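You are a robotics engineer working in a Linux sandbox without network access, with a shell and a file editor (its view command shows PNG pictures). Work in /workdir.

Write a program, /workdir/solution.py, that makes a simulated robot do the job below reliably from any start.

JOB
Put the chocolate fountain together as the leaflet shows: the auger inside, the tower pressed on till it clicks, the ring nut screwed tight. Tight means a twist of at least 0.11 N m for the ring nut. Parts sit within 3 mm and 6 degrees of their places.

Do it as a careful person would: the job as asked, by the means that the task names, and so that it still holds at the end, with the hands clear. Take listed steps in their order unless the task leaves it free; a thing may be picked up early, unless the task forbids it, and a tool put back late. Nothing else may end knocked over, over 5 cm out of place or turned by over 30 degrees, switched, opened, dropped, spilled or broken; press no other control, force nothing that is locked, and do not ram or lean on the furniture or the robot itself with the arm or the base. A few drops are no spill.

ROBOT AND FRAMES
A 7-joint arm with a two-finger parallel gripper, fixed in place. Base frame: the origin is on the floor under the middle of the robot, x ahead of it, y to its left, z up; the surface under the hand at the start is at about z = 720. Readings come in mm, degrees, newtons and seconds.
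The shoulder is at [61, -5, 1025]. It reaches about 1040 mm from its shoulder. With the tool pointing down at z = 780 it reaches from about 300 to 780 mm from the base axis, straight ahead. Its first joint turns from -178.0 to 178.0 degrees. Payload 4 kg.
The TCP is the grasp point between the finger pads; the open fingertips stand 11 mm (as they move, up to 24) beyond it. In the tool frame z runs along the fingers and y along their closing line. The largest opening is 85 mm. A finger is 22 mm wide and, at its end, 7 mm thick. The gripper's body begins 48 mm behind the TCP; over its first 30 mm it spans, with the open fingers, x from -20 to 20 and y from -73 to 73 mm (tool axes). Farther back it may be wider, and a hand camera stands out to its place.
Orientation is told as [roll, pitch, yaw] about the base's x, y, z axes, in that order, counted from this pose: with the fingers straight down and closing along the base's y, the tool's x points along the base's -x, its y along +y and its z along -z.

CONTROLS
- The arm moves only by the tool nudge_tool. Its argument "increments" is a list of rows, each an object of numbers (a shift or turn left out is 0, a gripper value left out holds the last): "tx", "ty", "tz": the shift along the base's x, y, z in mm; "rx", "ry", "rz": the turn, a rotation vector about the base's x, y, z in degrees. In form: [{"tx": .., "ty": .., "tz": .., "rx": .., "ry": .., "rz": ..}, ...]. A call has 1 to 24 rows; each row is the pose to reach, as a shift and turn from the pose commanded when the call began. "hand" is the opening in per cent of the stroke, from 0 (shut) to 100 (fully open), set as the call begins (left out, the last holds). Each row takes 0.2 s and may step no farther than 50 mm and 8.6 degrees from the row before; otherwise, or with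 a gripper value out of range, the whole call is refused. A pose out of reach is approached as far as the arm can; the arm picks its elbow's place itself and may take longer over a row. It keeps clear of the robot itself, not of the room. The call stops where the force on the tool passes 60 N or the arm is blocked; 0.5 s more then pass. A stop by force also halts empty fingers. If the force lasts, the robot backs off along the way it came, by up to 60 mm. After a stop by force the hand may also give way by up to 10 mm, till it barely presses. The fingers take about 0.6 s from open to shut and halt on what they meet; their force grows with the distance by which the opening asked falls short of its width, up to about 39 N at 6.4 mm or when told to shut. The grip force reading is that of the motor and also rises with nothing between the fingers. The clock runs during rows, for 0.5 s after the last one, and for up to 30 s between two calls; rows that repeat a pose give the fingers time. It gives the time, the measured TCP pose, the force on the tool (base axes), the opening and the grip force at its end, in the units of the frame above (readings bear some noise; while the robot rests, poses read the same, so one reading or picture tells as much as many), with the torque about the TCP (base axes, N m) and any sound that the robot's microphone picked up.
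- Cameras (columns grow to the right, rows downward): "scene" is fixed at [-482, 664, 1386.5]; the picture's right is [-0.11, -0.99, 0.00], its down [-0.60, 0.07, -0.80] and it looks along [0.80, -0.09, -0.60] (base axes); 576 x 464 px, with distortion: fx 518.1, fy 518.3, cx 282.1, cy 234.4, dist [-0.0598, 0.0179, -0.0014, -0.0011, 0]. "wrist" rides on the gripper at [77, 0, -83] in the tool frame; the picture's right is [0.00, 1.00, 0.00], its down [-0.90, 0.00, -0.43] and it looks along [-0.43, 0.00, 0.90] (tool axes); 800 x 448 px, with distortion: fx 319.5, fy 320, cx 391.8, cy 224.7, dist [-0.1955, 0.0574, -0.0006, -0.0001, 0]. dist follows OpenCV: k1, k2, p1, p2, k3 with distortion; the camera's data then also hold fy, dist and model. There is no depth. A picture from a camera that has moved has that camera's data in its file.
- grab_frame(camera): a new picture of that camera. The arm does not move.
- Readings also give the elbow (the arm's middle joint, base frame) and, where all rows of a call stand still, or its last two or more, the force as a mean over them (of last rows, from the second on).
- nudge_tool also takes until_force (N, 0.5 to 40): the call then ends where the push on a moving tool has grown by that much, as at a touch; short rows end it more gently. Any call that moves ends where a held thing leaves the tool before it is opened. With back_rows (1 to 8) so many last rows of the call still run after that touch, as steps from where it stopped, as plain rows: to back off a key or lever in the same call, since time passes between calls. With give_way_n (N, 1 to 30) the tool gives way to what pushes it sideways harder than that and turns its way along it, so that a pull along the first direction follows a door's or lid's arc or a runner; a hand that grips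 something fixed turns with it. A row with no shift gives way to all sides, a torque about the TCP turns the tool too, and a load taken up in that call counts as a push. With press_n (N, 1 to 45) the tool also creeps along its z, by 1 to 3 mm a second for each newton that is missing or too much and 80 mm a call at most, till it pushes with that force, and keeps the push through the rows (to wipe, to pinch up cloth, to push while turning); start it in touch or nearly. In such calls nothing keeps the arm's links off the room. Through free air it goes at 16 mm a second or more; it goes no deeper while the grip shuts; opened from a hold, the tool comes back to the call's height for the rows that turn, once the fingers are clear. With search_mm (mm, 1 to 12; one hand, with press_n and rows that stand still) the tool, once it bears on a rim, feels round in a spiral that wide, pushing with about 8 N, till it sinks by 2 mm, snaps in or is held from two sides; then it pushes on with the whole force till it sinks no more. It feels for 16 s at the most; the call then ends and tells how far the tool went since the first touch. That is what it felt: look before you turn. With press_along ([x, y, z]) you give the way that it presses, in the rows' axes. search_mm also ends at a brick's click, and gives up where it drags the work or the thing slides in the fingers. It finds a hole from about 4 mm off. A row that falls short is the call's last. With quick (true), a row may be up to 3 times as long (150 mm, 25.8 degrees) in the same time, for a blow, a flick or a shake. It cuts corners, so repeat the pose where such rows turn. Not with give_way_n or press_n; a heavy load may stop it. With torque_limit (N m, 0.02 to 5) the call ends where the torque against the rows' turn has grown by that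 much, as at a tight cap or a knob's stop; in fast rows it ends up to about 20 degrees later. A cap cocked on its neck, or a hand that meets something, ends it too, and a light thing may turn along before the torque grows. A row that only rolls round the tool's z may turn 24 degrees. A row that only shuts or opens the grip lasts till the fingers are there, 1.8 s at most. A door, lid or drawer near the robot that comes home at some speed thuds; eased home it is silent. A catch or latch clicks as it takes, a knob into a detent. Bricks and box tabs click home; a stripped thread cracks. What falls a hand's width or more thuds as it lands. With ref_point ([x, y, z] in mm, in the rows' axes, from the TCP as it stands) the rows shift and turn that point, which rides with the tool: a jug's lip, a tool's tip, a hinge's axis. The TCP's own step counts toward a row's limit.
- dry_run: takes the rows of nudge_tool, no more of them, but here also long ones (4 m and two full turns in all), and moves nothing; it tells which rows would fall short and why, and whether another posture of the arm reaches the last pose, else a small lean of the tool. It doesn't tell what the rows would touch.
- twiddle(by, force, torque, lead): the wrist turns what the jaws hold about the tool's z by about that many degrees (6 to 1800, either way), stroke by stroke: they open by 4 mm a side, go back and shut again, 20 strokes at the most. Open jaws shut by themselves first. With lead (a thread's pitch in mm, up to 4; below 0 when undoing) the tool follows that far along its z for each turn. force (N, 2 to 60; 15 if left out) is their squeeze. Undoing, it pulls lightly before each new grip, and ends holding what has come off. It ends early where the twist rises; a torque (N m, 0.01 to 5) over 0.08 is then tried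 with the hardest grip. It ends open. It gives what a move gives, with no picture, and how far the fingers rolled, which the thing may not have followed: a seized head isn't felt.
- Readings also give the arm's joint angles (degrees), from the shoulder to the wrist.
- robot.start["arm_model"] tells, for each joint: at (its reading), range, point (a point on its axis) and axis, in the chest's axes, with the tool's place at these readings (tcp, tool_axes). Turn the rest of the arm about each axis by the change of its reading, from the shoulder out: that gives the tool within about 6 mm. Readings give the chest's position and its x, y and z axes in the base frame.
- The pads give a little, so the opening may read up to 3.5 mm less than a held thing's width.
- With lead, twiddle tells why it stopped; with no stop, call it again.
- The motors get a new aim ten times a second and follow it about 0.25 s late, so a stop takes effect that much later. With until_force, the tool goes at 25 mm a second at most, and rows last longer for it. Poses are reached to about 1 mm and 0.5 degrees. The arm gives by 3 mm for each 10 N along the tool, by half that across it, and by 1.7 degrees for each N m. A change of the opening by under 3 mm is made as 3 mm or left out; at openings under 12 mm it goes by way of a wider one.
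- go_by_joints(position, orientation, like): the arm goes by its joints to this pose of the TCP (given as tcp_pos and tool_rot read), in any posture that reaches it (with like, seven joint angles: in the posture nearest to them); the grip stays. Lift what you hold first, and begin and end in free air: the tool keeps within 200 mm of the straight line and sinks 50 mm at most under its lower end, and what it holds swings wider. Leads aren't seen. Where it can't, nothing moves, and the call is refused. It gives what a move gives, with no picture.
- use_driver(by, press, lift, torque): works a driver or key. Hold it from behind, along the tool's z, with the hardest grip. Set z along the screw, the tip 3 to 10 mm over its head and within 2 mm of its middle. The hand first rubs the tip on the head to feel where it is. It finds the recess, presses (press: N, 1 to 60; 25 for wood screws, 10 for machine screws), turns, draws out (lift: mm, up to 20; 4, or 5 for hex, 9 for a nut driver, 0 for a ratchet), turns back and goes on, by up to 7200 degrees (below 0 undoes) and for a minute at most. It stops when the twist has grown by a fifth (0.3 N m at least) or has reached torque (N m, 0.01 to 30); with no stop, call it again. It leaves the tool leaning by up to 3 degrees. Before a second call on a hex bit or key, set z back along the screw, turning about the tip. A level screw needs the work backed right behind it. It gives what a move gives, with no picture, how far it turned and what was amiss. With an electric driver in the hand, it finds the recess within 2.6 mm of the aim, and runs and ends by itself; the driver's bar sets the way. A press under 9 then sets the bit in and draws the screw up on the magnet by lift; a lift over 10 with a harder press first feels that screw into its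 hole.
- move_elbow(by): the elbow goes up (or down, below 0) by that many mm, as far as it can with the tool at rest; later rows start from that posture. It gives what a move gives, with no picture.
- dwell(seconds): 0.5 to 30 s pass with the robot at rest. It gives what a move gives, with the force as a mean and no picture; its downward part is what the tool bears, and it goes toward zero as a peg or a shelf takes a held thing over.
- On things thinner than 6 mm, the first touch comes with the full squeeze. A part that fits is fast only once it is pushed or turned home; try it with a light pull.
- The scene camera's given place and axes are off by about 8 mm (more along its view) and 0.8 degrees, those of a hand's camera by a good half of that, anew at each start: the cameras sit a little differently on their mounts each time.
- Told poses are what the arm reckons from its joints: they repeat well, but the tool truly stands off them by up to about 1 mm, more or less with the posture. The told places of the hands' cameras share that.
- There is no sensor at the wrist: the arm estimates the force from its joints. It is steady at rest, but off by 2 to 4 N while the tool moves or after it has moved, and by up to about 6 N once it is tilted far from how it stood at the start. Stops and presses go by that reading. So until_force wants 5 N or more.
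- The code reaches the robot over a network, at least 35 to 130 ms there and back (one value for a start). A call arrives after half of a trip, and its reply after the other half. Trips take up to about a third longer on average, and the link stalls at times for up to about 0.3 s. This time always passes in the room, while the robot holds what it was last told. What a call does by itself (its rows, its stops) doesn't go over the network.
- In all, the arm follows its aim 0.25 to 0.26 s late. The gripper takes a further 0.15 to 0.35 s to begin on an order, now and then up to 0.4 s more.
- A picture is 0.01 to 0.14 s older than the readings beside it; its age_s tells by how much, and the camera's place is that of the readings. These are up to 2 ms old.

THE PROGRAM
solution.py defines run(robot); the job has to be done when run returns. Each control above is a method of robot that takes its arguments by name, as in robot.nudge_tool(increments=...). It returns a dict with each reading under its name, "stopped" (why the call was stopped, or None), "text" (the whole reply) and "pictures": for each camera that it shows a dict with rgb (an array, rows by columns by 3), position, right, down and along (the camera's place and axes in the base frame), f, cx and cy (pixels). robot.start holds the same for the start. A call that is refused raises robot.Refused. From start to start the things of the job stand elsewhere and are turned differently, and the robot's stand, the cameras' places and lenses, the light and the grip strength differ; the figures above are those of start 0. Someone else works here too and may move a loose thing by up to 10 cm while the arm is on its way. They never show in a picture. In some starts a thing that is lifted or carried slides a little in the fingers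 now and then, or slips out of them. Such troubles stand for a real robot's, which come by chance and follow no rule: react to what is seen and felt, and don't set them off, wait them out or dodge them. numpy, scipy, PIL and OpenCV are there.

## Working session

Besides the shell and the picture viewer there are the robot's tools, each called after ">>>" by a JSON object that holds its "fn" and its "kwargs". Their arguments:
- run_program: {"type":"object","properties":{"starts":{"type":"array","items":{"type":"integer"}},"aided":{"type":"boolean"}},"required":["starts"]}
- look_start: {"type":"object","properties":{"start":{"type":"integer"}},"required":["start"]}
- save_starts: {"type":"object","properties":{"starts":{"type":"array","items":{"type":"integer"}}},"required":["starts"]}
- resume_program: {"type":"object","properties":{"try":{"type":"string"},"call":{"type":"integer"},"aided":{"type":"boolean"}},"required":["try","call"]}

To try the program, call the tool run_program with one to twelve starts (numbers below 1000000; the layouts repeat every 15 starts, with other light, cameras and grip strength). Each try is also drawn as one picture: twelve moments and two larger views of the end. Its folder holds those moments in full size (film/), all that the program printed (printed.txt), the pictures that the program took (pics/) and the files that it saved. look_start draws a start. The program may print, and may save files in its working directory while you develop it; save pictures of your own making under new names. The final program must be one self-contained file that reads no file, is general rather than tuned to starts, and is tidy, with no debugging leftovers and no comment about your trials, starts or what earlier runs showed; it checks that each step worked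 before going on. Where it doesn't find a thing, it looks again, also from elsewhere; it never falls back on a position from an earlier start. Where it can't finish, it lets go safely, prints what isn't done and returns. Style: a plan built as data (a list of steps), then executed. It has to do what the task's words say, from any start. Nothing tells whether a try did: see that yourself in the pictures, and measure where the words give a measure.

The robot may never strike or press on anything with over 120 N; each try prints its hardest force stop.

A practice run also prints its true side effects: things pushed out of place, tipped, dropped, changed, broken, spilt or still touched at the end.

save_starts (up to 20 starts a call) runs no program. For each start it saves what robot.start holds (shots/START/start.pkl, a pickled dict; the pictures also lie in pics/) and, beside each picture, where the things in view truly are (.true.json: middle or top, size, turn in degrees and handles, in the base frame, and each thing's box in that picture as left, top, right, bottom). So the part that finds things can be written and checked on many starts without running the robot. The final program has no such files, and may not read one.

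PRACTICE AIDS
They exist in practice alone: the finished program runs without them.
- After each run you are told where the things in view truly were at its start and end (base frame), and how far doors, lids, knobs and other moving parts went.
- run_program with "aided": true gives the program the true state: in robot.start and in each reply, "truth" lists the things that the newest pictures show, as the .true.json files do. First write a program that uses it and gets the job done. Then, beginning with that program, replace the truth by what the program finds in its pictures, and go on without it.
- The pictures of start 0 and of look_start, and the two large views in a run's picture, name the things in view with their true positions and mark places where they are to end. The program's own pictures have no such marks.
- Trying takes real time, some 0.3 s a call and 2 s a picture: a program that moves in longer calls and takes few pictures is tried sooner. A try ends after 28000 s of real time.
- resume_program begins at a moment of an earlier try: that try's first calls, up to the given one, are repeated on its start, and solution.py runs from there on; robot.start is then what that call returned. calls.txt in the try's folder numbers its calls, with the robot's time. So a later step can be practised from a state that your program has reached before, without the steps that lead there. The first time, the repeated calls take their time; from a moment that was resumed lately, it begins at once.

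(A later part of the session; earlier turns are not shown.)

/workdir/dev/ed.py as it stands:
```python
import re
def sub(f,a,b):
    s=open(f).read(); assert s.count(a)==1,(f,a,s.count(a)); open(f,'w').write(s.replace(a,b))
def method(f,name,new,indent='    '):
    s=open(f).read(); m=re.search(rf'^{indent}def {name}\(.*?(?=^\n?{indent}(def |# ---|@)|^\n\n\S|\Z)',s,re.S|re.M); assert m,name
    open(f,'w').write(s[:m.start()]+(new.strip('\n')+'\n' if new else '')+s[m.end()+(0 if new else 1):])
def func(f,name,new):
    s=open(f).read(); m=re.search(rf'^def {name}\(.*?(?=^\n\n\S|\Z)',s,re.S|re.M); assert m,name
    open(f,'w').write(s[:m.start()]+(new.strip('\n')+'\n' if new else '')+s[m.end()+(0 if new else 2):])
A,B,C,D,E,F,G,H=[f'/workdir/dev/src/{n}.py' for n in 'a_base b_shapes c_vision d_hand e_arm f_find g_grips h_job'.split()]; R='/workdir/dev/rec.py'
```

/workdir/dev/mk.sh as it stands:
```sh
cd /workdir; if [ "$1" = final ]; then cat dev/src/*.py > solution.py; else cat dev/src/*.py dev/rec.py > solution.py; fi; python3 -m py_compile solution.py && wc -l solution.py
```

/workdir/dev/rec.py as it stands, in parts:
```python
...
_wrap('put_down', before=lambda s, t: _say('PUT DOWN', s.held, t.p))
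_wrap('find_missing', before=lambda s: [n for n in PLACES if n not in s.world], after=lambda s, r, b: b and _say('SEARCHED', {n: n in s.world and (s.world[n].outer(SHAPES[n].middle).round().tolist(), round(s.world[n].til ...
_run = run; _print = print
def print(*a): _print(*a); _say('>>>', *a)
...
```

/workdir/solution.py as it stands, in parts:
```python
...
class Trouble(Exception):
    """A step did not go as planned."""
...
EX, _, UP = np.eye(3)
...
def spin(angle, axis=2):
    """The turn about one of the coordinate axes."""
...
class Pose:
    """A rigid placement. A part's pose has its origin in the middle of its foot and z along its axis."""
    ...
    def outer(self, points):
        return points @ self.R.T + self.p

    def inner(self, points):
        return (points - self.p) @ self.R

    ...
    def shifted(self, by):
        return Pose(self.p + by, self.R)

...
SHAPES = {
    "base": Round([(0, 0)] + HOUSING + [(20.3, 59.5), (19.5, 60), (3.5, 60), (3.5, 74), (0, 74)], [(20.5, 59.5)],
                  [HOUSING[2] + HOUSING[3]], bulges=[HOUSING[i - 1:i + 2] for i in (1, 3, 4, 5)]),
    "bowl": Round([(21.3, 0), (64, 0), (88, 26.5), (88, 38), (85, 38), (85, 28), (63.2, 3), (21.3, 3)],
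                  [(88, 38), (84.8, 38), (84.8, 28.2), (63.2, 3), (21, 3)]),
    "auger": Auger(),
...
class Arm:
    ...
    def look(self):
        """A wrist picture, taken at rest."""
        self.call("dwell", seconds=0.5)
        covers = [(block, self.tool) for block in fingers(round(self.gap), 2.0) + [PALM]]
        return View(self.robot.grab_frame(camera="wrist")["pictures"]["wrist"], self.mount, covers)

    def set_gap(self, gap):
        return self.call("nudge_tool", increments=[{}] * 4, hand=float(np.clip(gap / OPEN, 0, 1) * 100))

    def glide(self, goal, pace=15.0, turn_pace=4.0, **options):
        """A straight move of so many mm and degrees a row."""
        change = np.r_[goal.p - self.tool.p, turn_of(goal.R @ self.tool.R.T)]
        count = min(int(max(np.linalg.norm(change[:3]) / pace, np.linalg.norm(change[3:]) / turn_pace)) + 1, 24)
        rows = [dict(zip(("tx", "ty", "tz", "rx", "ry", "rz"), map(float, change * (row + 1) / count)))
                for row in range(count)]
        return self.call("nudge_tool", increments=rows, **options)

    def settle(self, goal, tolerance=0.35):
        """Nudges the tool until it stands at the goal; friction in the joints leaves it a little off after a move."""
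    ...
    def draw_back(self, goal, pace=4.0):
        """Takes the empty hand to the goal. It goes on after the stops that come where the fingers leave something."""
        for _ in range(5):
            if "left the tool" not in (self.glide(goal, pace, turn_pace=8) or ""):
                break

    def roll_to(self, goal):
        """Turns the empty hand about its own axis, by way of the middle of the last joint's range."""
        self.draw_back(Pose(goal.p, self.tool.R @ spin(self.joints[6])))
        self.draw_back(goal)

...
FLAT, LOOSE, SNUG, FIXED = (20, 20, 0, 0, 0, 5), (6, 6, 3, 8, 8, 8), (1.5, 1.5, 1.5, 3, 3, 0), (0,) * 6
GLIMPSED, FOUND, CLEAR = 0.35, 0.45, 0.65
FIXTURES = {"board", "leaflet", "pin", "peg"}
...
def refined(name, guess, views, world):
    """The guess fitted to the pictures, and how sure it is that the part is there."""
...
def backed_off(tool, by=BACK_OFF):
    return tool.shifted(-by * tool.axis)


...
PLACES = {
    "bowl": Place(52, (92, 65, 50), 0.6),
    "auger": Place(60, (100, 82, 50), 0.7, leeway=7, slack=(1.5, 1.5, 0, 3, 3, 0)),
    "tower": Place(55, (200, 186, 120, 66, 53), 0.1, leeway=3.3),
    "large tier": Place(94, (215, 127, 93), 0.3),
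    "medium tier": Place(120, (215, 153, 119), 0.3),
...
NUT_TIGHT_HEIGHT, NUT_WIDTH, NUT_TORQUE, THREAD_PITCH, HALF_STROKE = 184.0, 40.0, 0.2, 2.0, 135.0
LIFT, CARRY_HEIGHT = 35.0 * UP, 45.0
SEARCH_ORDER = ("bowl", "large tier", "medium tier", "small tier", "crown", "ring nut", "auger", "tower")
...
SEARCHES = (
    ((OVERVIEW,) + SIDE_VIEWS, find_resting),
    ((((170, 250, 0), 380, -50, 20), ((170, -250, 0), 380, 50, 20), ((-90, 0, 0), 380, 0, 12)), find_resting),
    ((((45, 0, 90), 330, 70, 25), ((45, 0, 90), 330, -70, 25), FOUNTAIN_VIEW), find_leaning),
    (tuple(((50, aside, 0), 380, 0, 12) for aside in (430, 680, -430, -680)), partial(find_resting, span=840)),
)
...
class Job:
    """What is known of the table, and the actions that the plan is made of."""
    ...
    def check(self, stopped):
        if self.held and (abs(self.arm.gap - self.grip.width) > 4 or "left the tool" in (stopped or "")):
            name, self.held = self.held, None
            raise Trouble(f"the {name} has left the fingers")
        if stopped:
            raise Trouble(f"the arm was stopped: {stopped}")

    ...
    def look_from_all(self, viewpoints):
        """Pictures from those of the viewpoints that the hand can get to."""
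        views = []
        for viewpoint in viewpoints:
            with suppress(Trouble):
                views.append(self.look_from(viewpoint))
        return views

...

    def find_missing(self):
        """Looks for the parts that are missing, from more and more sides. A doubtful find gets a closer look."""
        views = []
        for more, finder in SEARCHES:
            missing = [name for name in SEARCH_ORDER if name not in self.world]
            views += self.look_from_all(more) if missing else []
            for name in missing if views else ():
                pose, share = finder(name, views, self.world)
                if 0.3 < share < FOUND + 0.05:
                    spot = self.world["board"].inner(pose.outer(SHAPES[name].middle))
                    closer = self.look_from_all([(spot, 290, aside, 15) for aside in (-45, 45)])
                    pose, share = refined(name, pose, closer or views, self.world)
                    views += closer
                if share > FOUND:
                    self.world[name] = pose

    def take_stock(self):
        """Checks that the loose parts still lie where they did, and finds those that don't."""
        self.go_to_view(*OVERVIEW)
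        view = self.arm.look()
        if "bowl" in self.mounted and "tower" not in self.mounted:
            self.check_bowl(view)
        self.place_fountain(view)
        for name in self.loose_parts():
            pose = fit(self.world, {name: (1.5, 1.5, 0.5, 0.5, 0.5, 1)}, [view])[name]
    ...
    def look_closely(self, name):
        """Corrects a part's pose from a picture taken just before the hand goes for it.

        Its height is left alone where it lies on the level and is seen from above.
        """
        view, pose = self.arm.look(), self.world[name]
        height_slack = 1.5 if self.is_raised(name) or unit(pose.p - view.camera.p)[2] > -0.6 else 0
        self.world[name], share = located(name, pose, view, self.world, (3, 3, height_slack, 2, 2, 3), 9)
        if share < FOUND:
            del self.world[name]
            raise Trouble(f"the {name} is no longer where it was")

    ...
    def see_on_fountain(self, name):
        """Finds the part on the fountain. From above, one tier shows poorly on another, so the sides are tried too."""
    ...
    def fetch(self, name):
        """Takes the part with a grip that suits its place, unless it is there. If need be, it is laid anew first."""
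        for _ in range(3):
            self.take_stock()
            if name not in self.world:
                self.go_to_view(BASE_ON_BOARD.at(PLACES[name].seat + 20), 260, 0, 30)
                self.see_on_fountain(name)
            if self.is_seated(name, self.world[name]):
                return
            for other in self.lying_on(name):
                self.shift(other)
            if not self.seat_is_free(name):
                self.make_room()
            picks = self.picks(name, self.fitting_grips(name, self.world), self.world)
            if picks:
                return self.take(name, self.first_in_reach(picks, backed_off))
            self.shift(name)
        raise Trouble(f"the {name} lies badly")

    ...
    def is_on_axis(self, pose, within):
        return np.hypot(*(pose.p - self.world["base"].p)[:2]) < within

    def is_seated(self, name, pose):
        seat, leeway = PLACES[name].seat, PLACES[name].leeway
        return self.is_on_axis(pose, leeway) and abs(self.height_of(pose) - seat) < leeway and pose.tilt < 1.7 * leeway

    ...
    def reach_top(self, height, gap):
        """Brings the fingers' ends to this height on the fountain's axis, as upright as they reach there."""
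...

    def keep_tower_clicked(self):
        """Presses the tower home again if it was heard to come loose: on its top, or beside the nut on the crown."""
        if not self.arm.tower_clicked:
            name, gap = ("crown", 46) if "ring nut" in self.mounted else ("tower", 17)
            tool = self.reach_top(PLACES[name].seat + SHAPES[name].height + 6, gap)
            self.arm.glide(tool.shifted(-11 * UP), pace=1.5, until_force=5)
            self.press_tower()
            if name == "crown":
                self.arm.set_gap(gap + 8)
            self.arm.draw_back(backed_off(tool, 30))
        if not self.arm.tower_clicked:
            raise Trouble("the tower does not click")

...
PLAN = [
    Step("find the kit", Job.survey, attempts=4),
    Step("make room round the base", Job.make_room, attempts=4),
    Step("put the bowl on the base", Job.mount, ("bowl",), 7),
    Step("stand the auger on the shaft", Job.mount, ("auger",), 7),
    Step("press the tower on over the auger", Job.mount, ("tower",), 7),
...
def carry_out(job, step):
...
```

View /tmp/m.png

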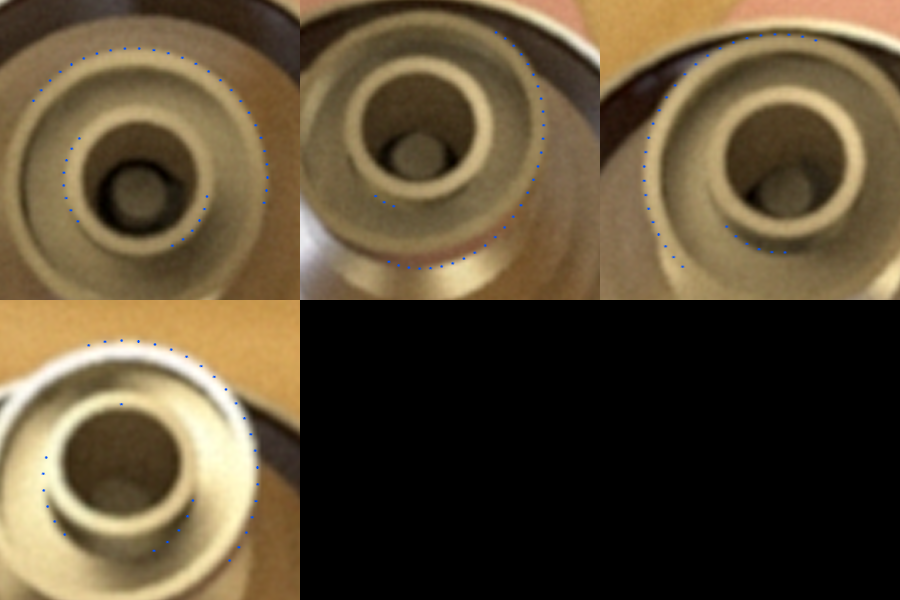

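```bash
cd /workdir; python3 - <<'E'
exec(open('dev/ed.py').read())
sub(F,"GLIMPSED, FOUND, CLEAR = 0.35, 0.45, 0.65","FAINT, GLIMPSED, FOUND, CLEAR = 0.28, 0.35, 0.45, 0.65")
method(H,'find_missing','''
    def find_missing(self):
        """Looks for the parts that are missing, from more and more sides. A doubtful find gets a closer look.

        The tower's polished flanks can mirror what it lies on. Where it shows nowhere clearly, a faint find will do.
        """
        views, faint = [], []
        for more, finder in SEARCHES:
            missing = [name for name in SEARCH_ORDER if name not in self.world]
            views += self.look_from_all(more) if missing else []
            for name in missing if views else ():
                pose, share = finder(name, views, self.world)
                if FAINT < share < FOUND + 0.05:
                    spot = self.world["board"].inner(pose.outer(SHAPES[name].middle))
                    closer = self.look_from_all([(spot, 290, aside, 15) for aside in (-45, 45)])
                    pose, share = refined(name, pose, closer or views, self.world)
                    views += closer
                if share > FOUND:
                    self.world[name] = pose
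                elif share > FAINT and name == "tower" and finder is not find_leaning:
                    faint.append((share, pose))
        if faint:
            self.world.setdefault("tower", max(faint, key=lambda find: find[0])[1])
''')
sub(H,'''        if share < FOUND:
            del self.world[name]
            raise Trouble(f"the {name} is no longer where it was")''','''        if share < (FAINT if name == "tower" else FOUND):
            del self.world[name]
            raise Trouble(f"the {name} is no longer where it was")''')
sub(H,'''                self.see_on_fountain(name)
            if self.is_seated(name, self.world[name]):
                return
''','''                self.see_on_fountain(name)
            if name == "crown" and self.is_on_axis(self.world[name], 12):
                self.push_crown_down()
            if self.is_seated(name, self.world[name]):
                return
''')
sub(H,'''    def keep_tower_clicked(self):''','''    def push_crown_down(self):
        """Levels a crown that hangs askew on the tower, with two pushes on its rim at right angles."""
        name = "crown"
        del self.world[name]
        tool = self.reach_top(PLACES[name].gates[0], CROWN_GAP)
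        depth = PLACES[name].gates[0] - PLACES[name].seat - SHAPES[name].height + 3
        for twist in (85, 0):
            start = tool @ Pose(R=spin(twist))
            self.arm.set_gap(CROWN_GAP)
            self.arm.roll_to(start)
            self.check(self.arm.settle(start, 0.5))
            self.arm.glide(start.shifted(-depth * UP), pace=2, until_force=14)
            self.arm.set_gap(CROWN_GAP + 8)
            self.arm.draw_back(start)
        self.arm.draw_back(backed_off(tool, 20))
        self.see_on_fountain(name)

    def keep_tower_clicked(self):''')
sub(H,'("crown", 46) if','("crown", CROWN_GAP) if')
sub(H,"LIFT, CARRY_HEIGHT = 35.0 * UP, 45.0","LIFT, CARRY_HEIGHT, CROWN_GAP = 35.0 * UP, 45.0, 46.0")
E
grep -n "grab_frame" runs/094_start5037/calls.txt | tail -20 | tr '\n' ';'
python3 - <<'E'
import pickle,glob
W,M=pickle.load(open('/tmp/w5037.pkl','rb'))
src=''.join(open(f).read() for f in sorted(glob.glob('/workdir/dev/src/*.py')))
W={n:(p.tolist(),R.tolist()) for n,(p,R) in W.items()}
src+=f'''
def run(robot):
    j=Job(robot); j.arm.mount=Pose({M[0].tolist()},{M[1].tolist()}); j.world={{n:Pose(*p) for n,p in {W!r}.items()}}
    j.mounted=list(PLACES)[:6]; j.arm.tower_clicked=False; j.world['ring nut']=Pose([559,41,726])
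    for step in PLAN[9:]:
        if not carry_out(j, step):
            print('Not done: ' + step.aim); return
    print('done')
'''+open('/workdir/dev/rec.py').read()
open('/workdir/solution.py','w').write(src); compile(src,'x','exec')
E
```

```text
389:389 665.4 s grab_frame;395:395 673.3 s grab_frame;403:403 680.5 s grab_frame;412:412 689.3 s grab_frame;424:424 705.4 s grab_frame;427:427 707.8 s grab_frame;430:430 710.8 s grab_frame;433:433 714.7 s grab_frame;436:436 724.2 s grab_frame;440:440 735.9 s grab_frame;444:444 744.5 s grab_frame;448:448 758.2 s grab_frame;452:452 769.7 s grab_frame;455:455 774.1 s grab_frame;460:460 806.7 s grab_frame;465:465 818.6 s grab_frame;469:469 824.7 s grab_frame;473:473 830.8 s grab_frame;477:477 836.8 s grab_frame;481:481 842.9 s grab_frame;
```

>>> {"fn": "resume_program", "kwargs": {"try": "094_start5037", "call": 424, "aided": true}}

```text
start 5037: the program ran to its end; ended at 1171 s after 238 calls; force stops 0; side effects: none; picture: runs/095_start5037/film.png
truly, at the start (base frame, mm): crown middle [467.0, 548.0, 731.0], turned -25.0 degrees; fountain bowl middle [675.0, 485.0, 745.0], turned -4.0 degrees; auger middle [670.0, 120.0, 787.0], turned -90.0 degrees; large tier middle [561.0, -46.0, 739.0], turned -151.0 degrees; medium tier middle [495.0, 390.0, 739.0], turned -90.0 degrees; small tier middle [471.0, 195.0, 739.0], turned -67.0 degrees; fountain tower middle [733.0, -28.0, 747.0], turned 49.0 degrees; ring nut middle [742.0, 250.0, 735.0], turned 119.0 degrees; fountain base middle [625.0, 270.0, 763.0], turned -90.0 degrees; chocolate fountain kit board middle [580.0, 270.0, 730.0], turned -90.0 degrees
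truly, at the end (base frame, mm): crown middle [626.0, 271.0, 912.0], turned -51.0 degrees; fountain bowl middle [625.0, 272.0, 797.0], turned -47.0 degrees; auger middle [626.0, 271.0, 847.0], turned -69.0 degrees; large tier middle [625.0, 272.0, 834.0], turned -95.0 degrees; medium tier middle [626.0, 271.0, 860.0], turned -103.0 degrees; small tier middle [626.0, 271.0, 886.0], turned -162.0 degrees; fountain tower middle [626.0, 271.0, 854.0], turned -157.0 degrees; ring nut middle [626.0, 271.0, 921.0], turned -6.0 degrees; fountain base middle [626.0, 271.0, 763.0], turned -90.0 degrees; chocolate fountain kit board middle [580.0, 270.0, 730.0], turned -90.0 degrees
done
```

```bash
cd /workdir; cut -c1-190 runs/095_start5037/log.txt | head -50; cp dev/final_091.py solution.py
```

```text
[52 p15 821s] SEARCHED {'crown': False}
[55 p16 837s]   SEAT crown ('[3.5 0.9 0.8] 13.3deg', '0.53') ERR [ 3.1  1.5 -4.9] tilt 13/10 ERR [0.7 1.9 2.4] tilt 0/0
[78 p18 876s]   SEAT crown ('[-0.1 -0.4  0.4] 0.7deg', '0.56') ERR [1.  1.2 1.2] tilt 1/0 ERR [1.1 1.7 1.8] tilt 0/0
[89 p19 890s] nudge_tool heard None | stopped in row 8: TOUCH [626.5, 271.6, 952.1] [-0.8, 0.2, 1.0] 16.8 
[91 p19 893s] nudge_tool heard snap |  [627.0, 272.0, 950.8] [-4.1, -1.9, 22.1] 17.2 
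[98 p20 903s] TAKE ring nut cost 20 lean 8 open 56 [  5.  43.   0. 105.   2.  24.  -7.]
[102 p21 910s]   close look 0.69 [-1.4 -0.2  0. ] 0.4deg ERR [-0.3  0.8 -0. ] tilt 0/0
[108 p22 919s]   grip [ 0.4 -0.1 -0.7] 0.6deg sup 0.63 at [ -68.2 -230.6   33.4] tilt 0.7 ERR [-0.1  0.9  0. ] tilt 1/0
[108 p22 919s]   gap 39.1
[114 p23 928s]   grip [0.2 0.6 0.5] 0.9deg sup 0.58 at [  0.7  -0.6 218.1] tilt 1.0 ERR [0.3 0.1 0.5] tilt 1/1
[117 p23 933s]   lower [  0.2   0.2 218.5] -> [ -0.   -0.2 204.2] F [-0.6 -0.1  2.1]
[119 p24 934s]   grip [0.3 0.4 0. ] 0.2deg sup 0.56 at [  0.3  -0.2 204.7] tilt 0.2 ERR [0.3 0.3 0.1] tilt 0/0
[120 p24 937s]   lower [  0.3  -0.2 204.7] -> [  0.1  -0.7 191. ] F [-0.8  0.1  1.3]
[124 p25 942s]   SEAT ring nut ('[-0.4 -1.  -0.9] 0.6deg', '0.53') ERR [ 0.6  0.8 -0.1] tilt 1/0 ERR [1.  1.7 0.7] tilt 0/0
[132 p27 952s]   nut at [ -0.8  -0.8 188.7] lean 0.1 J [25.8 48.6  1.  46.2 -0.8 85.3  0.4] ERR [ 0.4  0.5 -0.1] tilt 0/0
[147 p29 977s]   nut at [ -0.2   0.4 187.7] lean 0.6 J [  36.1   49.1   27.7   49.   -20.4   85.1 -124.9] ERR [1.2 2.1 0.2] tilt 0/0
[155 p30 999s]   nut at [ -0.2   0.8 186.4] lean 0.6 J [  35.9   49.1   26.9   48.9  -19.8   84.9 -125.2] ERR [ 1.2  1.5 -0.1] tilt 0/0
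[161 p30 1019s] nudge_tool heard pop |  [626.2, 271.0, 959.0] [-0.7, -1.8, 5.7] 30.4 
[170 p31 1039s] nudge_tool heard None | stopped in row 8: TOUCH [626.5, 272.0, 939.4] [-0.4, -0.9, 2.3] 46.0 
[172 p31 1043s] nudge_tool heard snap |  [627.0, 272.2, 938.4] [-3.2, -2.0, 22.4] 44.9 
[191 p33 1076s]   nut at [  0.    0.7 183.8] lean 0.5 J [  35.6   49.2   26.6   49.1  -19.7   84.7 -125.1] ERR [0.4 1.4 0.1] tilt 0/0
[199 p34 1097s]   nut at [  0.2   0.8 183.3] lean 0.4 J [  34.9   49.6   25.9   48.3  -19.6   85.8 -125.2] ERR [0.5 1.5 0.5] tilt 0/0
[210 p36 1118s]   nut at [ -0.6   0.2 183.3] lean 0.4 J [ 31.8  48.7  16.   50.5 -11.9  81.7 -78.5] ERR [-0.2  0.8  0.8] tilt 0/0
[214 p37 1125s]   nut at [  0.4  -0.5 182.8] lean 0.1 J [ 18.4  50.4 -19.4  48.7  14.9  82.7  77.8] ERR [0.9 0.1 0.3] tilt 0/0
[219 p37 1132s]   NUT h 183.1 [ -0.1  -0.1 183.1] tool [ 0.  -0.  17.2] J7 -1 ERR [0.3 0.4 0.5] tilt 0/0
[222 p37 1146s] twiddle heard None | the twist at the wrist rose to the torque asked for [626.4, 271.2, 942.9] [-0.9, -0.1, -1.3] 58.8 2.0
[226 p38 1151s]   nut at [ -0.5   0.5 183.1] lean 0.2 J [ 31.4  48.9  15.2  50.  -11.6  82.1 -78.8] ERR [-0.   1.1  0.6] tilt 0/0
[230 p39 1158s]   nut at [  0.4  -0.7 182.9] lean 0.2 J [ 18.2  50.2 -19.8  49.1  15.1  82.4  77.2] ERR [ 0.8 -0.2  0.4] tilt 0/0
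[233 p39 1163s]   NUT h 183.0 [ -0.   -0.1 183. ] tool [ 0.3 -0.2 17.5] J7 -1 ERR [0.4 0.5 0.5] tilt 0/0
[238 p40 1171s] >>> done
[238 p40 1171s] CPU 57 s
```

```bash
cd /workdir; cp -r dev/src dev/src_095
(cat dev/src/*.py dev/rec.py; cat <<'E'
class _Stop(Exception): pass
_fm2 = Job.find_missing; _full = [0]
def _find(s):
    _full[0] += 'tower' not in s.world
    if _full[0] > 1: raise _Stop('second search for the tower')
    _fm2(s)
Job.find_missing = _find
PLAN[:] = PLAN[:7]
E
) > solution.py; python3 -m py_compile solution.py
```

```text
(no output)
```

>>> {"fn": "run_program", "kwargs": {"starts": [5023], "aided": true}}

```text
start 5023: the program ran to its end; ended at 579 s after 270 calls; force stops 0; side effects: none; picture: runs/096_start5023/film.png
truly, at the start (base frame, mm): crown middle [99.0, 591.0, 731.0], turned 114.0 degrees; fountain bowl middle [283.0, 672.0, 745.0], turned -45.0 degrees; auger middle [566.0, 452.0, 787.0], turned -45.0 degrees; large tier middle [494.0, 255.0, 739.0], turned -134.0 degrees; medium tier middle [251.0, 520.0, 739.0], turned -45.0 degrees; small tier middle [337.0, 376.0, 739.0], turned -38.0 degrees; fountain tower middle [606.0, 334.0, 748.0], turned 98.0 degrees; ring nut middle [673.0, 391.0, 737.0], turned 168.0 degrees
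truly, at the end (base frame, mm): crown middle [99.0, 591.0, 731.0], turned 114.0 degrees; fountain bowl middle [428.0, 527.0, 797.0], turned -69.0 degrees; auger middle [428.0, 527.0, 847.0], turned -30.0 degrees; large tier middle [428.0, 527.0, 834.0], turned -143.0 degrees; medium tier middle [251.0, 520.0, 739.0], turned -45.0 degrees; small tier middle [337.0, 376.0, 739.0], turned -38.0 degrees; fountain tower middle [428.0, 527.0, 854.0], turned -116.0 degrees; ring nut middle [673.0, 391.0, 737.0], turned 168.0 degrees; fountain base middle [428.0, 527.0, 763.0], turned -45.0 degrees; chocolate fountain kit board middle [396.0, 495.0, 730.0], turned -45.0 degrees; chocolate fountain leaflet middle [673.0, 668.0, 853.0], turned -57.0 degrees
The fountain is put together.
```

```bash
cd /workdir; cut -c1-190 runs/096_start5023/log.txt | grep -v lower | head -50; sh dev/mk.sh final; cp solution.py dev/final_097.py; awk 'length>120' solution.py
```

```text
[89 p26 305s] SEARCHED {'tower': ([605.0, 335.0, 748.0], 92)}
[92 p27 321s] TAKE bowl cost 24 lean 25 open 30.0 [ 90.  75.   0.  31.  25.  79. -15.]
[96 p28 329s]   close look 0.68 [-0.3 -0.   0. ] 0.3deg ERR [-1.6  0.8  1. ] tilt 0/0
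[102 p29 338s]   grip [ 1.6  2.4 -0.2] 1.8deg sup 0.64 at [-142.7  146.1   36.8] tilt 1.6 ERR [-0.6  0.1  0.5] tilt 2/2
[102 p29 338s]   gap 4.9
[106 p30 343s]   grip [-0.2 -0.5 -0.3] 0.3deg sup 0.62 at [-0.4  0.8 93.6] tilt 0.2 ERR [-0.9  0.4  1. ] tilt 0/0
[115 p31 352s]   grip [0.1 0.1 0.2] 0.1deg sup 0.60 at [-0.1 -0.4 63.7] tilt 0.2 ERR [-1.5  0.5  0.4] tilt 0/0
[125 p32 363s]   SEAT bowl ('[0.2 0.2 1. ] 0.1deg', '0.71') ERR [-1.1  1.   0.7] tilt 0/0 ERR [-1.4  0.8 -0.3] tilt 0/0
[128 p33 367s] TAKE auger cost 0 lean 0 open 37 [42. 62.  0. 40. -0. 79. -2.]
[132 p34 374s]   close look 0.65 [1.4 0.7 0. ] 0.4deg ERR [-0.3  1.8  0.4] tilt 0/0
[139 p35 383s]   grip [-1.1  0.4  0. ] 0.5deg sup 0.64 at [137.9 -75.2  34.3] tilt 0.2 ERR [-0.5  0.5  0.2] tilt 0/0
[139 p35 383s]   gap 20.9
[143 p36 388s]   grip [ 0.4 -0.2  0. ] 0.2deg sup 0.38 at [  0.4   0.5 100.3] tilt 0.1 ERR [-0.8  1.   0.9] tilt 0/0
[152 p37 396s]   grip [0. 0. 0.] 0.0deg sup 0.28 at [-0.9 -0.  82. ] tilt 0.1 ERR [-0.8  0.2  0.9] tilt 0/0
[158 p37 404s] nudge_tool heard None | stopped in row 15: TOUCH [428.4, 527.7, 910.6] [-0.8, -0.7, 0.7] 20.9 
[162 p38 409s]   SEAT auger ('[ 0.3 -0.1  0. ] 0.1deg', '0.38') ERR [-0.6  1.3  0.7] tilt 0/0 ERR [-1.   1.5  0.7] tilt 0/0
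[165 p39 412s] TAKE tower cost 4 lean 24 open 64.3 [41. 73.  0. 37. 20. 83. 53.]
[170 p40 421s]   close look 0.61 [3.4 1.5 3.4] 2.5deg ERR [-0.6  0.9  0.5] tilt 94/94
[177 p41 431s]   grip [-0.2 -0.7 -0.4] 0.3deg sup 0.55 at [ 191.9 -264.8   62.5] tilt 93.8 ERR [-0.2  1.7  1.4] tilt 94/94
[177 p41 431s]   gap 42.6
[186 p42 456s]   grip [-0.3 -0.4  0.7] 0.2deg sup 0.59 at [  0.1   0.7 199.6] tilt 0.4 ERR [-1.2 -0.5  0.3] tilt 0/1
[194 p43 465s]   grip [-0.2 -0.3  0.3] 0.1deg sup 0.59 at [  0.3   0.1 185.3] tilt 0.2 ERR [-1.6 -0.4  0.1] tilt 0/0
[200 p44 475s]   grip [0.2 0.3 0. ] 0.0deg sup 0.62 at [  0.4  -0.6 120.9] tilt 0.3 ERR [-0.9 -0.2  0.6] tilt 0/1
[211 p45 488s]   grip [-0.4 -0.1 -0.6] 0.1deg sup 0.57 at [-0.2  0.7 67. ] tilt 0.3 ERR [-1.6 -0.6  1.1] tilt 0/1
[217 p45 498s] nudge_tool heard None | stopped in row 8: TOUCH [423.0, 520.5, 853.9] [-1.5, -0.8, 1.9] 42.6 
[219 p45 501s] nudge_tool heard snap |  [423.8, 520.3, 851.0] [-4.9, -7.4, 20.2] 42.6 
[225 p46 509s]   SEAT tower ('[ 0.2 -0.2  0.5] 0.4deg', '0.56') ERR [-1.5 -0.8  0.9] tilt 0/0 ERR [-1.6 -0.2  0.4] tilt 0/0
[231 p47 522s] TAKE large tier cost 33 lean 50 open 66.6 [  9.  70.   0.  62. -35.  87. 146.]
[236 p48 535s]   close look 0.64 [ 1.  -0.2  0. ] 0.1deg ERR [0.1 0.7 0.5] tilt 0/0
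[243 p49 545s]   grip [ 0.1 -0.  -0.8] 0.3deg sup 0.56 at [  67.3 -272.5   34.2] tilt 0.2 ERR [0.2 0.2 0.9] tilt 0/0
[243 p49 545s]   gap 50.9
[248 p50 552s]   grip [-0.6 -0.5 -0.6] 0.4deg sup 0.54 at [ -0.8  -0.2 214.6] tilt 0.3 ERR [0.  0.1 1.2] tilt 0/0
[260 p51 565s]   grip [0.1 0.4 0.4] 0.1deg sup 0.61 at [ -0.5   0.7 125.7] tilt 0.3 ERR [-0.2  0.6  0.7] tilt 0/0
[270 p52 579s]   SEAT large tier ('[-0.4  0.7  0.1] 0.3deg', '0.60') ERR [0.2 0.4 1.1] tilt 0/0 ERR [ 0.5 -0.3  1.5] tilt 0/0
[270 p52 579s] >>> The fountain is put together.
[270 p52 579s] CPU 335 s
2131 solution.py
```

>>> {"fn": "run_program", "kwargs": {"starts": [6003,6004,6005,6006,6007,6008,6009,6010,6011,6012,6013,6014]}}

```text
start 6003: the program ran to its end; ended at 995 s after 569 calls; force stops 0; side effects: none; picture: runs/097_start6003/film.png
truly, at the start (base frame, mm): crown middle [-5.0, 730.0, 731.0], turned -94.0 degrees; fountain bowl middle [141.0, 813.0, 745.0], turned -45.0 degrees; auger middle [424.0, 594.0, 787.0], turned -45.0 degrees; large tier middle [445.0, 405.0, 739.0], turned -161.0 degrees; medium tier middle [110.0, 661.0, 739.0], turned -45.0 degrees; small tier middle [269.0, 453.0, 739.0], turned 110.0 degrees; fountain tower middle [506.0, 563.0, 748.0], turned -55.0 degrees; ring nut middle [385.0, 529.0, 737.0], turned 75.0 degrees; chocolate fountain kit board middle [255.0, 636.0, 730.0], turned -45.0 degrees; fountain base middle [286.0, 668.0, 763.0], turned -45.0 degrees
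truly, at the end (base frame, mm): crown middle [287.0, 670.0, 912.0], turned -110.0 degrees; fountain bowl middle [286.0, 669.0, 797.0], turned -83.0 degrees; auger middle [286.0, 669.0, 847.0], turned -30.0 degrees; large tier middle [286.0, 669.0, 833.0], turned -36.0 degrees; medium tier middle [287.0, 670.0, 859.0], turned -60.0 degrees; small tier middle [287.0, 670.0, 885.0], turned -103.0 degrees; fountain tower middle [286.0, 669.0, 854.0], turned -169.0 degrees; ring nut middle [286.0, 669.0, 921.0], turned 43.0 degrees; fountain base middle [286.0, 669.0, 763.0], turned -45.0 degrees; chocolate fountain kit board middle [255.0, 637.0, 730.0], turned -45.0 degrees
slide the small tier down the tower: the small tier has left the fingers
The fountain is put together.

start 6004: the program ran to its end; ended at 866 s after 480 calls; force stops 0; side effects: none; picture: runs/097_start6004/film.png
truly, at the start (base frame, mm): crown middle [496.0, 509.0, 729.0], turned 110.0 degrees; fountain bowl middle [675.0, 375.0, 745.0], turned -90.0 degrees; auger middle [720.0, 20.0, 787.0], turned -89.0 degrees; large tier middle [526.0, -158.0, 738.0], turned -73.0 degrees; medium tier middle [545.0, 290.0, 739.0], turned -90.0 degrees; small tier middle [497.0, 129.0, 739.0], turned -67.0 degrees; fountain tower middle [768.0, 10.0, 747.0], turned 112.0 degrees; ring nut middle [735.0, -126.0, 737.0], turned 90.0 degrees; fountain base middle [675.0, 170.0, 763.0], turned -90.0 degrees; chocolate fountain kit board middle [630.0, 170.0, 730.0], turned -90.0 degrees
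truly, at the end (base frame, mm): crown middle [676.0, 171.0, 912.0], turned 44.0 degrees; fountain bowl middle [676.0, 171.0, 797.0], turned -125.0 degrees; auger middle [676.0, 170.0, 847.0], turned -70.0 degrees; large tier middle [676.0, 170.0, 834.0], turned 98.0 degrees; medium tier middle [676.0, 171.0, 860.0], turned -140.0 degrees; small tier middle [676.0, 171.0, 886.0], turned -31.0 degrees; fountain tower middle [675.0, 170.0, 854.0], turned -105.0 degrees; ring nut middle [675.0, 170.0, 921.0], turned 82.0 degrees; fountain base middle [675.0, 170.0, 763.0], turned -90.0 degrees; chocolate fountain kit board middle [630.0, 170.0, 730.0], turned -90.0 degrees
slide the large tier down the tower: the large tier has left the fingers
The fountain is put together.

start 6005: the program ran to its end; ended at 817 s after 496 calls; force stops 0; side effects: none; picture: runs/097_start6005/film.png
truly, at the start (base frame, mm): crown middle [436.0, 473.0, 731.0], turned -171.0 degrees; fountain bowl middle [621.0, 379.0, 745.0], turned -13.0 degrees; auger middle [620.0, 20.0, 787.0], turned -90.0 degrees; large tier middle [408.0, -83.0, 739.0], turned -85.0 degrees; medium tier middle [445.0, 290.0, 739.0], turned -90.0 degrees; small tier middle [436.0, 97.0, 739.0], turned -21.0 degrees; fountain tower middle [556.0, -118.0, 748.0], turned 9.0 degrees; ring nut middle [590.0, -30.0, 737.0], turned 169.0 degrees; fountain base middle [575.0, 170.0, 763.0], turned -90.0 degrees; chocolate fountain kit board middle [530.0, 170.0, 730.0], turned -90.0 degrees
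truly, at the end (base frame, mm): crown middle [575.0, 170.0, 912.0], turned 154.0 degrees; fountain bowl middle [576.0, 171.0, 797.0], turned -55.0 degrees; auger middle [576.0, 170.0, 847.0], turned -70.0 degrees; large tier middle [575.0, 170.0, 834.0], turned -87.0 degrees; medium tier middle [575.0, 170.0, 860.0], turned -121.0 degrees; small tier middle [576.0, 170.0, 886.0], turned 9.0 degrees; fountain tower middle [575.0, 170.0, 854.0], turned -70.0 degrees; ring nut middle [575.0, 170.0, 921.0], turned 142.0 degrees; fountain base middle [575.0, 170.0, 763.0], turned -90.0 degrees; chocolate fountain kit board middle [530.0, 170.0, 730.0], turned -90.0 degrees
The fountain is put together.

start 6006: the program ran to its end; ended at 800 s after 493 calls; force stops 0; side effects: none; picture: runs/097_start6006/film.png
truly, at the start (base frame, mm): crown middle [17.0, 585.0, 731.0], turned 138.0 degrees; fountain bowl middle [177.0, 636.0, 745.0], turned -45.0 degrees; auger middle [460.0, 417.0, 787.0], turned -45.0 degrees; large tier middle [397.0, 282.0, 739.0], turned -175.0 degrees; medium tier middle [145.0, 484.0, 739.0], turned -45.0 degrees; small tier middle [212.0, 356.0, 739.0], turned -114.0 degrees; fountain tower middle [607.0, 214.0, 742.0], turned -142.0 degrees; ring nut middle [623.0, 331.0, 735.0], turned 146.0 degrees
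truly, at the end (base frame, mm): crown middle [321.0, 492.0, 912.0], turned 111.0 degrees; fountain bowl middle [322.0, 492.0, 797.0], turned -39.0 degrees; auger middle [322.0, 492.0, 847.0], turned -30.0 degrees; large tier middle [322.0, 493.0, 834.0], turned -171.0 degrees; medium tier middle [322.0, 493.0, 860.0], turned -81.0 degrees; small tier middle [322.0, 492.0, 886.0], turned -90.0 degrees; fountain tower middle [322.0, 492.0, 854.0], turned 162.0 degrees; ring nut middle [322.0, 492.0, 921.0], turned 173.0 degrees; fountain base middle [322.0, 492.0, 763.0], turned -45.0 degrees; chocolate fountain kit board middle [290.0, 460.0, 730.0], turned -45.0 degrees
The fountain is put together.

start 6007: the program ran to its end; ended at 816 s after 474 calls; force stops 0; side effects: none; picture: runs/097_start6007/film.png
truly, at the start (base frame, mm): crown middle [59.0, 618.0, 729.0], turned 78.0 degrees; fountain bowl middle [283.0, 672.0, 745.0], turned -45.0 degrees; auger middle [566.0, 453.0, 787.0], turned -45.0 degrees; large tier middle [554.0, 284.0, 739.0], turned -133.0 degrees; medium tier middle [251.0, 520.0, 739.0], turned -45.0 degrees; small tier middle [391.0, 353.0, 739.0], turned -35.0 degrees; fountain tower middle [656.0, 504.0, 742.0], turned 47.0 degrees; ring nut middle [313.0, 405.0, 737.0], turned -53.0 degrees; fountain base middle [428.0, 527.0, 763.0], turned -45.0 degrees; chocolate fountain kit board middle [396.0, 495.0, 730.0], turned -45.0 degrees
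truly, at the end (base frame, mm): crown middle [427.0, 527.0, 912.0], turned 2.0 degrees; fountain bowl middle [428.0, 528.0, 797.0], turned -69.0 degrees; auger middle [428.0, 527.0, 847.0], turned -30.0 degrees; large tier middle [428.0, 527.0, 834.0], turned 171.0 degrees; medium tier middle [428.0, 527.0, 860.0], turned -80.0 degrees; small tier middle [428.0, 527.0, 886.0], turned -61.0 degrees; fountain tower middle [428.0, 527.0, 854.0], turned -48.0 degrees; ring nut middle [428.0, 527.0, 921.0], turned -108.0 degrees; fountain base middle [428.0, 527.0, 763.0], turned -45.0 degrees; chocolate fountain kit board middle [396.0, 495.0, 730.0], turned -45.0 degrees
The fountain is put together.

start 6008: the program ran to its end; ended at 860 s after 512 calls; force stops 0; side effects: none; picture: runs/097_start6008/film.png
truly, at the start (base frame, mm): crown middle [372.0, 481.0, 729.0], turned -162.0 degrees; fountain bowl middle [616.0, 360.0, 745.0], turned -174.0 degrees; auger middle [620.0, 20.0, 787.0], turned -90.0 degrees; large tier middle [463.0, -101.0, 739.0], turned -177.0 degrees; medium tier middle [445.0, 290.0, 739.0], turned -90.0 degrees; small tier middle [402.0, 127.0, 739.0], turned 48.0 degrees; fountain tower middle [596.0, -62.0, 747.0], turned -56.0 degrees; ring nut middle [691.0, 12.0, 735.0], turned 159.0 degrees
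truly, at the end (base frame, mm): crown middle [575.0, 170.0, 912.0], turned 108.0 degrees; fountain bowl middle [575.0, 171.0, 797.0], turned 156.0 degrees; auger middle [575.0, 170.0, 847.0], turned -70.0 degrees; large tier middle [575.0, 170.0, 834.0], turned -167.0 degrees; medium tier middle [575.0, 169.0, 860.0], turned -90.0 degrees; small tier middle [575.0, 170.0, 886.0], turned 78.0 degrees; fountain tower middle [575.0, 170.0, 854.0], turned 123.0 degrees; ring nut middle [575.0, 170.0, 921.0], turned 129.0 degrees; fountain base middle [575.0, 170.0, 763.0], turned -90.0 degrees; chocolate fountain kit board middle [530.0, 170.0, 730.0], turned -90.0 degrees
The fountain is put together.

start 6009: the program ran to its end; ended at 789 s after 446 calls; force stops 0; side effects: none; picture: runs/097_start6009/film.png
truly, at the start (base frame, mm): crown middle [86.0, 605.0, 731.0], turned 155.0 degrees; fountain bowl middle [248.0, 636.0, 745.0], turned -45.0 degrees; auger middle [530.0, 417.0, 787.0], turned -45.0 degrees; large tier middle [475.0, 204.0, 739.0], turned 12.0 degrees; medium tier middle [216.0, 484.0, 739.0], turned -45.0 degrees; small tier middle [371.0, 322.0, 739.0], turned -45.0 degrees; fountain tower middle [630.0, 376.0, 748.0], turned -54.0 degrees; ring nut middle [239.0, 375.0, 737.0], turned -68.0 degrees; fountain base middle [393.0, 491.0, 763.0], turned -45.0 degrees; chocolate fountain kit board middle [361.0, 460.0, 730.0], turned -45.0 degrees
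truly, at the end (base frame, mm): crown middle [393.0, 492.0, 912.0], turned 121.0 degrees; fountain bowl middle [393.0, 492.0, 797.0], turned -79.0 degrees; auger middle [393.0, 492.0, 847.0], turned -33.0 degrees; large tier middle [392.0, 491.0, 834.0], turned 68.0 degrees; medium tier middle [393.0, 491.0, 860.0], turned -40.0 degrees; small tier middle [393.0, 492.0, 886.0], turned 0.0 degrees; fountain tower middle [393.0, 492.0, 854.0], turned 161.0 degrees; ring nut middle [393.0, 492.0, 921.0], turned -82.0 degrees; fountain base middle [393.0, 492.0, 763.0], turned -45.0 degrees; chocolate fountain kit board middle [361.0, 460.0, 730.0], turned -45.0 degrees
The fountain is put together.

start 6010: the program ran to its end; ended at 828 s after 464 calls; force stops 0; side effects: none; picture: runs/097_start6010/film.png
truly, at the start (base frame, mm): crown middle [453.0, 503.0, 731.0], turned -62.0 degrees; fountain bowl middle [625.0, 425.0, 745.0], turned -90.0 degrees; auger middle [670.0, 70.0, 787.0], turned -90.0 degrees; large tier middle [479.0, -91.0, 738.0], turned -137.0 degrees; medium tier middle [495.0, 340.0, 739.0], turned -90.0 degrees; small tier middle [444.0, 150.0, 739.0], turned 121.0 degrees; fountain tower middle [676.0, 16.0, 748.0], turned 8.0 degrees; ring nut middle [744.0, 197.0, 734.0], turned -96.0 degrees; chocolate fountain kit board middle [580.0, 220.0, 730.0], turned -90.0 degrees; fountain base middle [625.0, 220.0, 763.0], turned -90.0 degrees
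truly, at the end (base frame, mm): crown middle [626.0, 220.0, 912.0], turned -92.0 degrees; fountain bowl middle [625.0, 221.0, 797.0], turned -124.0 degrees; auger middle [625.0, 221.0, 847.0], turned -81.0 degrees; large tier middle [625.0, 221.0, 834.0], turned -87.0 degrees; medium tier middle [626.0, 221.0, 860.0], turned -130.0 degrees; small tier middle [626.0, 221.0, 886.0], turned 160.0 degrees; fountain tower middle [625.0, 221.0, 854.0], turned -163.0 degrees; ring nut middle [625.0, 221.0, 921.0], turned 78.0 degrees; fountain base middle [625.0, 221.0, 763.0], turned -90.0 degrees; chocolate fountain kit board middle [580.0, 220.0, 730.0], turned -90.0 degrees
The fountain is put together.

start 6011: the program ran to its end; ended at 443 s after 182 calls; force stops 0; side effects: none; picture: runs/097_start6011/film.png
truly, at the start (base frame, mm): crown middle [11.0, 728.0, 725.0], turned 15.0 degrees; fountain bowl middle [212.0, 672.0, 745.0], turned -45.0 degrees; auger middle [495.0, 453.0, 787.0], turned -45.0 degrees; large tier middle [444.0, 249.0, 739.0], turned 63.0 degrees; medium tier middle [180.0, 520.0, 739.0], turned -45.0 degrees; small tier middle [336.0, 357.0, 739.0], turned -45.0 degrees; fountain tower middle [546.0, 481.0, 748.0], turned 75.0 degrees; ring nut middle [492.0, 555.0, 735.0], turned 172.0 degrees; fountain base middle [357.0, 527.0, 763.0], turned -45.0 degrees; chocolate fountain kit board middle [325.0, 495.0, 730.0], turned -45.0 degrees
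truly, at the end (base frame, mm): crown middle [11.0, 728.0, 725.0], turned 15.0 degrees; fountain bowl middle [357.0, 527.0, 797.0], turned -70.0 degrees; auger middle [357.0, 527.0, 847.0], turned -30.0 degrees; large tier middle [444.0, 249.0, 739.0], turned 63.0 degrees; medium tier middle [180.0, 520.0, 739.0], turned -45.0 degrees; small tier middle [336.0, 357.0, 739.0], turned -45.0 degrees; fountain tower middle [551.0, 479.0, 747.0], turned -11.0 degrees; ring nut middle [492.0, 555.0, 735.0], turned 172.0 degrees; fountain base middle [357.0, 527.0, 763.0], turned -45.0 degrees; chocolate fountain kit board middle [325.0, 495.0, 730.0], turned -45.0 degrees
press the tower on over the auger: the hand can't get at the tower
press the tower on over the auger: the hand can't get at the tower
press the tower on over the auger: the hand can't get at the tower
press the tower on over the auger: the hand can't get at the tower
press the tower on over the auger: the hand can't get at the tower
press the tower on over the auger: the hand can't get at the tower
press the tower on over the auger: the hand can't get at the tower
Not done: press the tower on over the auger; make sure that the tower has clicked; slide the large tier down the tower; slide the medium tier down the tower; slide the small tier down the tower; put the crown on; make sure that the tower is still clicked; set the ring nut on its thread; run the ring nut down; screw the ring nut tight; check the fountain with the hand clear.

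start 6012: the program ran to its end; ended at 972 s after 574 calls; force stops 0; side effects: none; picture: runs/097_start6012/film.png
truly, at the start (base frame, mm): crown middle [467.0, 548.0, 731.0], turned -25.0 degrees; fountain bowl middle [675.0, 485.0, 745.0], turned -4.0 degrees; auger middle [670.0, 120.0, 787.0], turned -90.0 degrees; large tier middle [561.0, -46.0, 739.0], turned -151.0 degrees; medium tier middle [495.0, 390.0, 739.0], turned -90.0 degrees; small tier middle [471.0, 195.0, 739.0], turned -67.0 degrees; fountain tower middle [733.0, -28.0, 747.0], turned 49.0 degrees; ring nut middle [742.0, 250.0, 735.0], turned 119.0 degrees; chocolate fountain kit board middle [580.0, 270.0, 730.0], turned -90.0 degrees; fountain base middle [625.0, 270.0, 763.0], turned -90.0 degrees
truly, at the end (base frame, mm): crown middle [625.0, 271.0, 913.0], turned -29.0 degrees; fountain bowl middle [625.0, 271.0, 797.0], turned -48.0 degrees; auger middle [625.0, 271.0, 847.0], turned -71.0 degrees; large tier middle [626.0, 272.0, 834.0], turned -96.0 degrees; medium tier middle [625.0, 271.0, 860.0], turned -106.0 degrees; small tier middle [625.0, 271.0, 886.0], turned -109.0 degrees; fountain tower middle [625.0, 271.0, 855.0], turned -154.0 degrees; ring nut middle [625.0, 271.0, 922.0], turned 2.0 degrees; fountain base middle [625.0, 271.0, 763.0], turned -90.0 degrees; chocolate fountain kit board middle [580.0, 270.0, 730.0], turned -90.0 degrees
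slide the medium tier down the tower: the medium tier has left the fingers
put the crown on: the crown has left the fingers
The fountain is put together.

start 6013: the program ran to its end; ended at 918 s after 523 calls; force stops 0; side effects: none; picture: runs/097_start6013/film.png
truly, at the start (base frame, mm): crown middle [99.0, 591.0, 731.0], turned 114.0 degrees; fountain bowl middle [283.0, 672.0, 745.0], turned -45.0 degrees; auger middle [566.0, 452.0, 787.0], turned -45.0 degrees; large tier middle [494.0, 255.0, 739.0], turned -134.0 degrees; medium tier middle [251.0, 520.0, 739.0], turned -45.0 degrees; small tier middle [337.0, 376.0, 739.0], turned -38.0 degrees; fountain tower middle [606.0, 334.0, 748.0], turned 98.0 degrees; ring nut middle [673.0, 391.0, 737.0], turned 168.0 degrees; chocolate fountain kit board middle [396.0, 495.0, 730.0], turned -45.0 degrees; fountain base middle [428.0, 527.0, 763.0], turned -45.0 degrees
truly, at the end (base frame, mm): crown middle [427.0, 528.0, 912.0], turned 17.0 degrees; fountain bowl middle [427.0, 528.0, 797.0], turned -69.0 degrees; auger middle [428.0, 527.0, 847.0], turned -29.0 degrees; large tier middle [427.0, 527.0, 833.0], turned 160.0 degrees; medium tier middle [428.0, 527.0, 859.0], turned -150.0 degrees; small tier middle [427.0, 528.0, 885.0], turned -133.0 degrees; fountain tower middle [427.0, 527.0, 854.0], turned 159.0 degrees; ring nut middle [427.0, 527.0, 921.0], turned 84.0 degrees; fountain base middle [428.0, 527.0, 763.0], turned -45.0 degrees; chocolate fountain kit board middle [396.0, 495.0, 730.0], turned -45.0 degrees
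press the tower on over the auger: the tower has left the fingers
The fountain is put together.

start 6014: the program ran to its end; ended at 888 s after 507 calls; force stops 0; side effects: none; picture: runs/097_start6014/film.png
truly, at the start (base frame, mm): crown middle [392.0, 543.0, 730.0], turned 112.0 degrees; fountain bowl middle [610.0, 418.0, 745.0], turned 8.0 degrees; auger middle [620.0, 70.0, 787.0], turned -90.0 degrees; large tier middle [435.0, -93.0, 738.0], turned 119.0 degrees; medium tier middle [445.0, 340.0, 739.0], turned -90.0 degrees; small tier middle [378.0, 217.0, 739.0], turned -14.0 degrees; fountain tower middle [753.0, -33.0, 742.0], turned 103.0 degrees; ring nut middle [696.0, 102.0, 734.0], turned -111.0 degrees; fountain base middle [575.0, 220.0, 763.0], turned -90.0 degrees; chocolate fountain kit board middle [530.0, 220.0, 730.0], turned -90.0 degrees
truly, at the end (base frame, mm): crown middle [575.0, 221.0, 912.0], turned 36.0 degrees; fountain bowl middle [575.0, 220.0, 797.0], turned -29.0 degrees; auger middle [575.0, 221.0, 847.0], turned -81.0 degrees; large tier middle [575.0, 221.0, 834.0], turned 166.0 degrees; medium tier middle [575.0, 220.0, 860.0], turned -110.0 degrees; small tier middle [574.0, 220.0, 886.0], turned -75.0 degrees; fountain tower middle [575.0, 220.0, 854.0], turned -73.0 degrees; ring nut middle [575.0, 220.0, 921.0], turned -121.0 degrees; fountain base middle [575.0, 220.0, 763.0], turned -90.0 degrees; chocolate fountain kit board middle [530.0, 220.0, 730.0], turned -90.0 degrees
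slide the large tier down the tower: the large tier has left the fingers
slide the large tier down the tower: the large tier is no longer where it was
The fountain is put together.
```

```bash
cd /workdir; cmp solution.py dev/final_097.py && cmp solution.py runs/097_start6003/solution.py && echo same; grep -n -i "open(\|truth\|trial\|debug\|print(" solution.py
```

```text
same
2118:            print(f"{step.aim}: {trouble}")
2129:            print("Not done: " + "; ".join(later.aim for later in PLAN[index:]) + ".")
2131:    print("The fountain is put together.")
```

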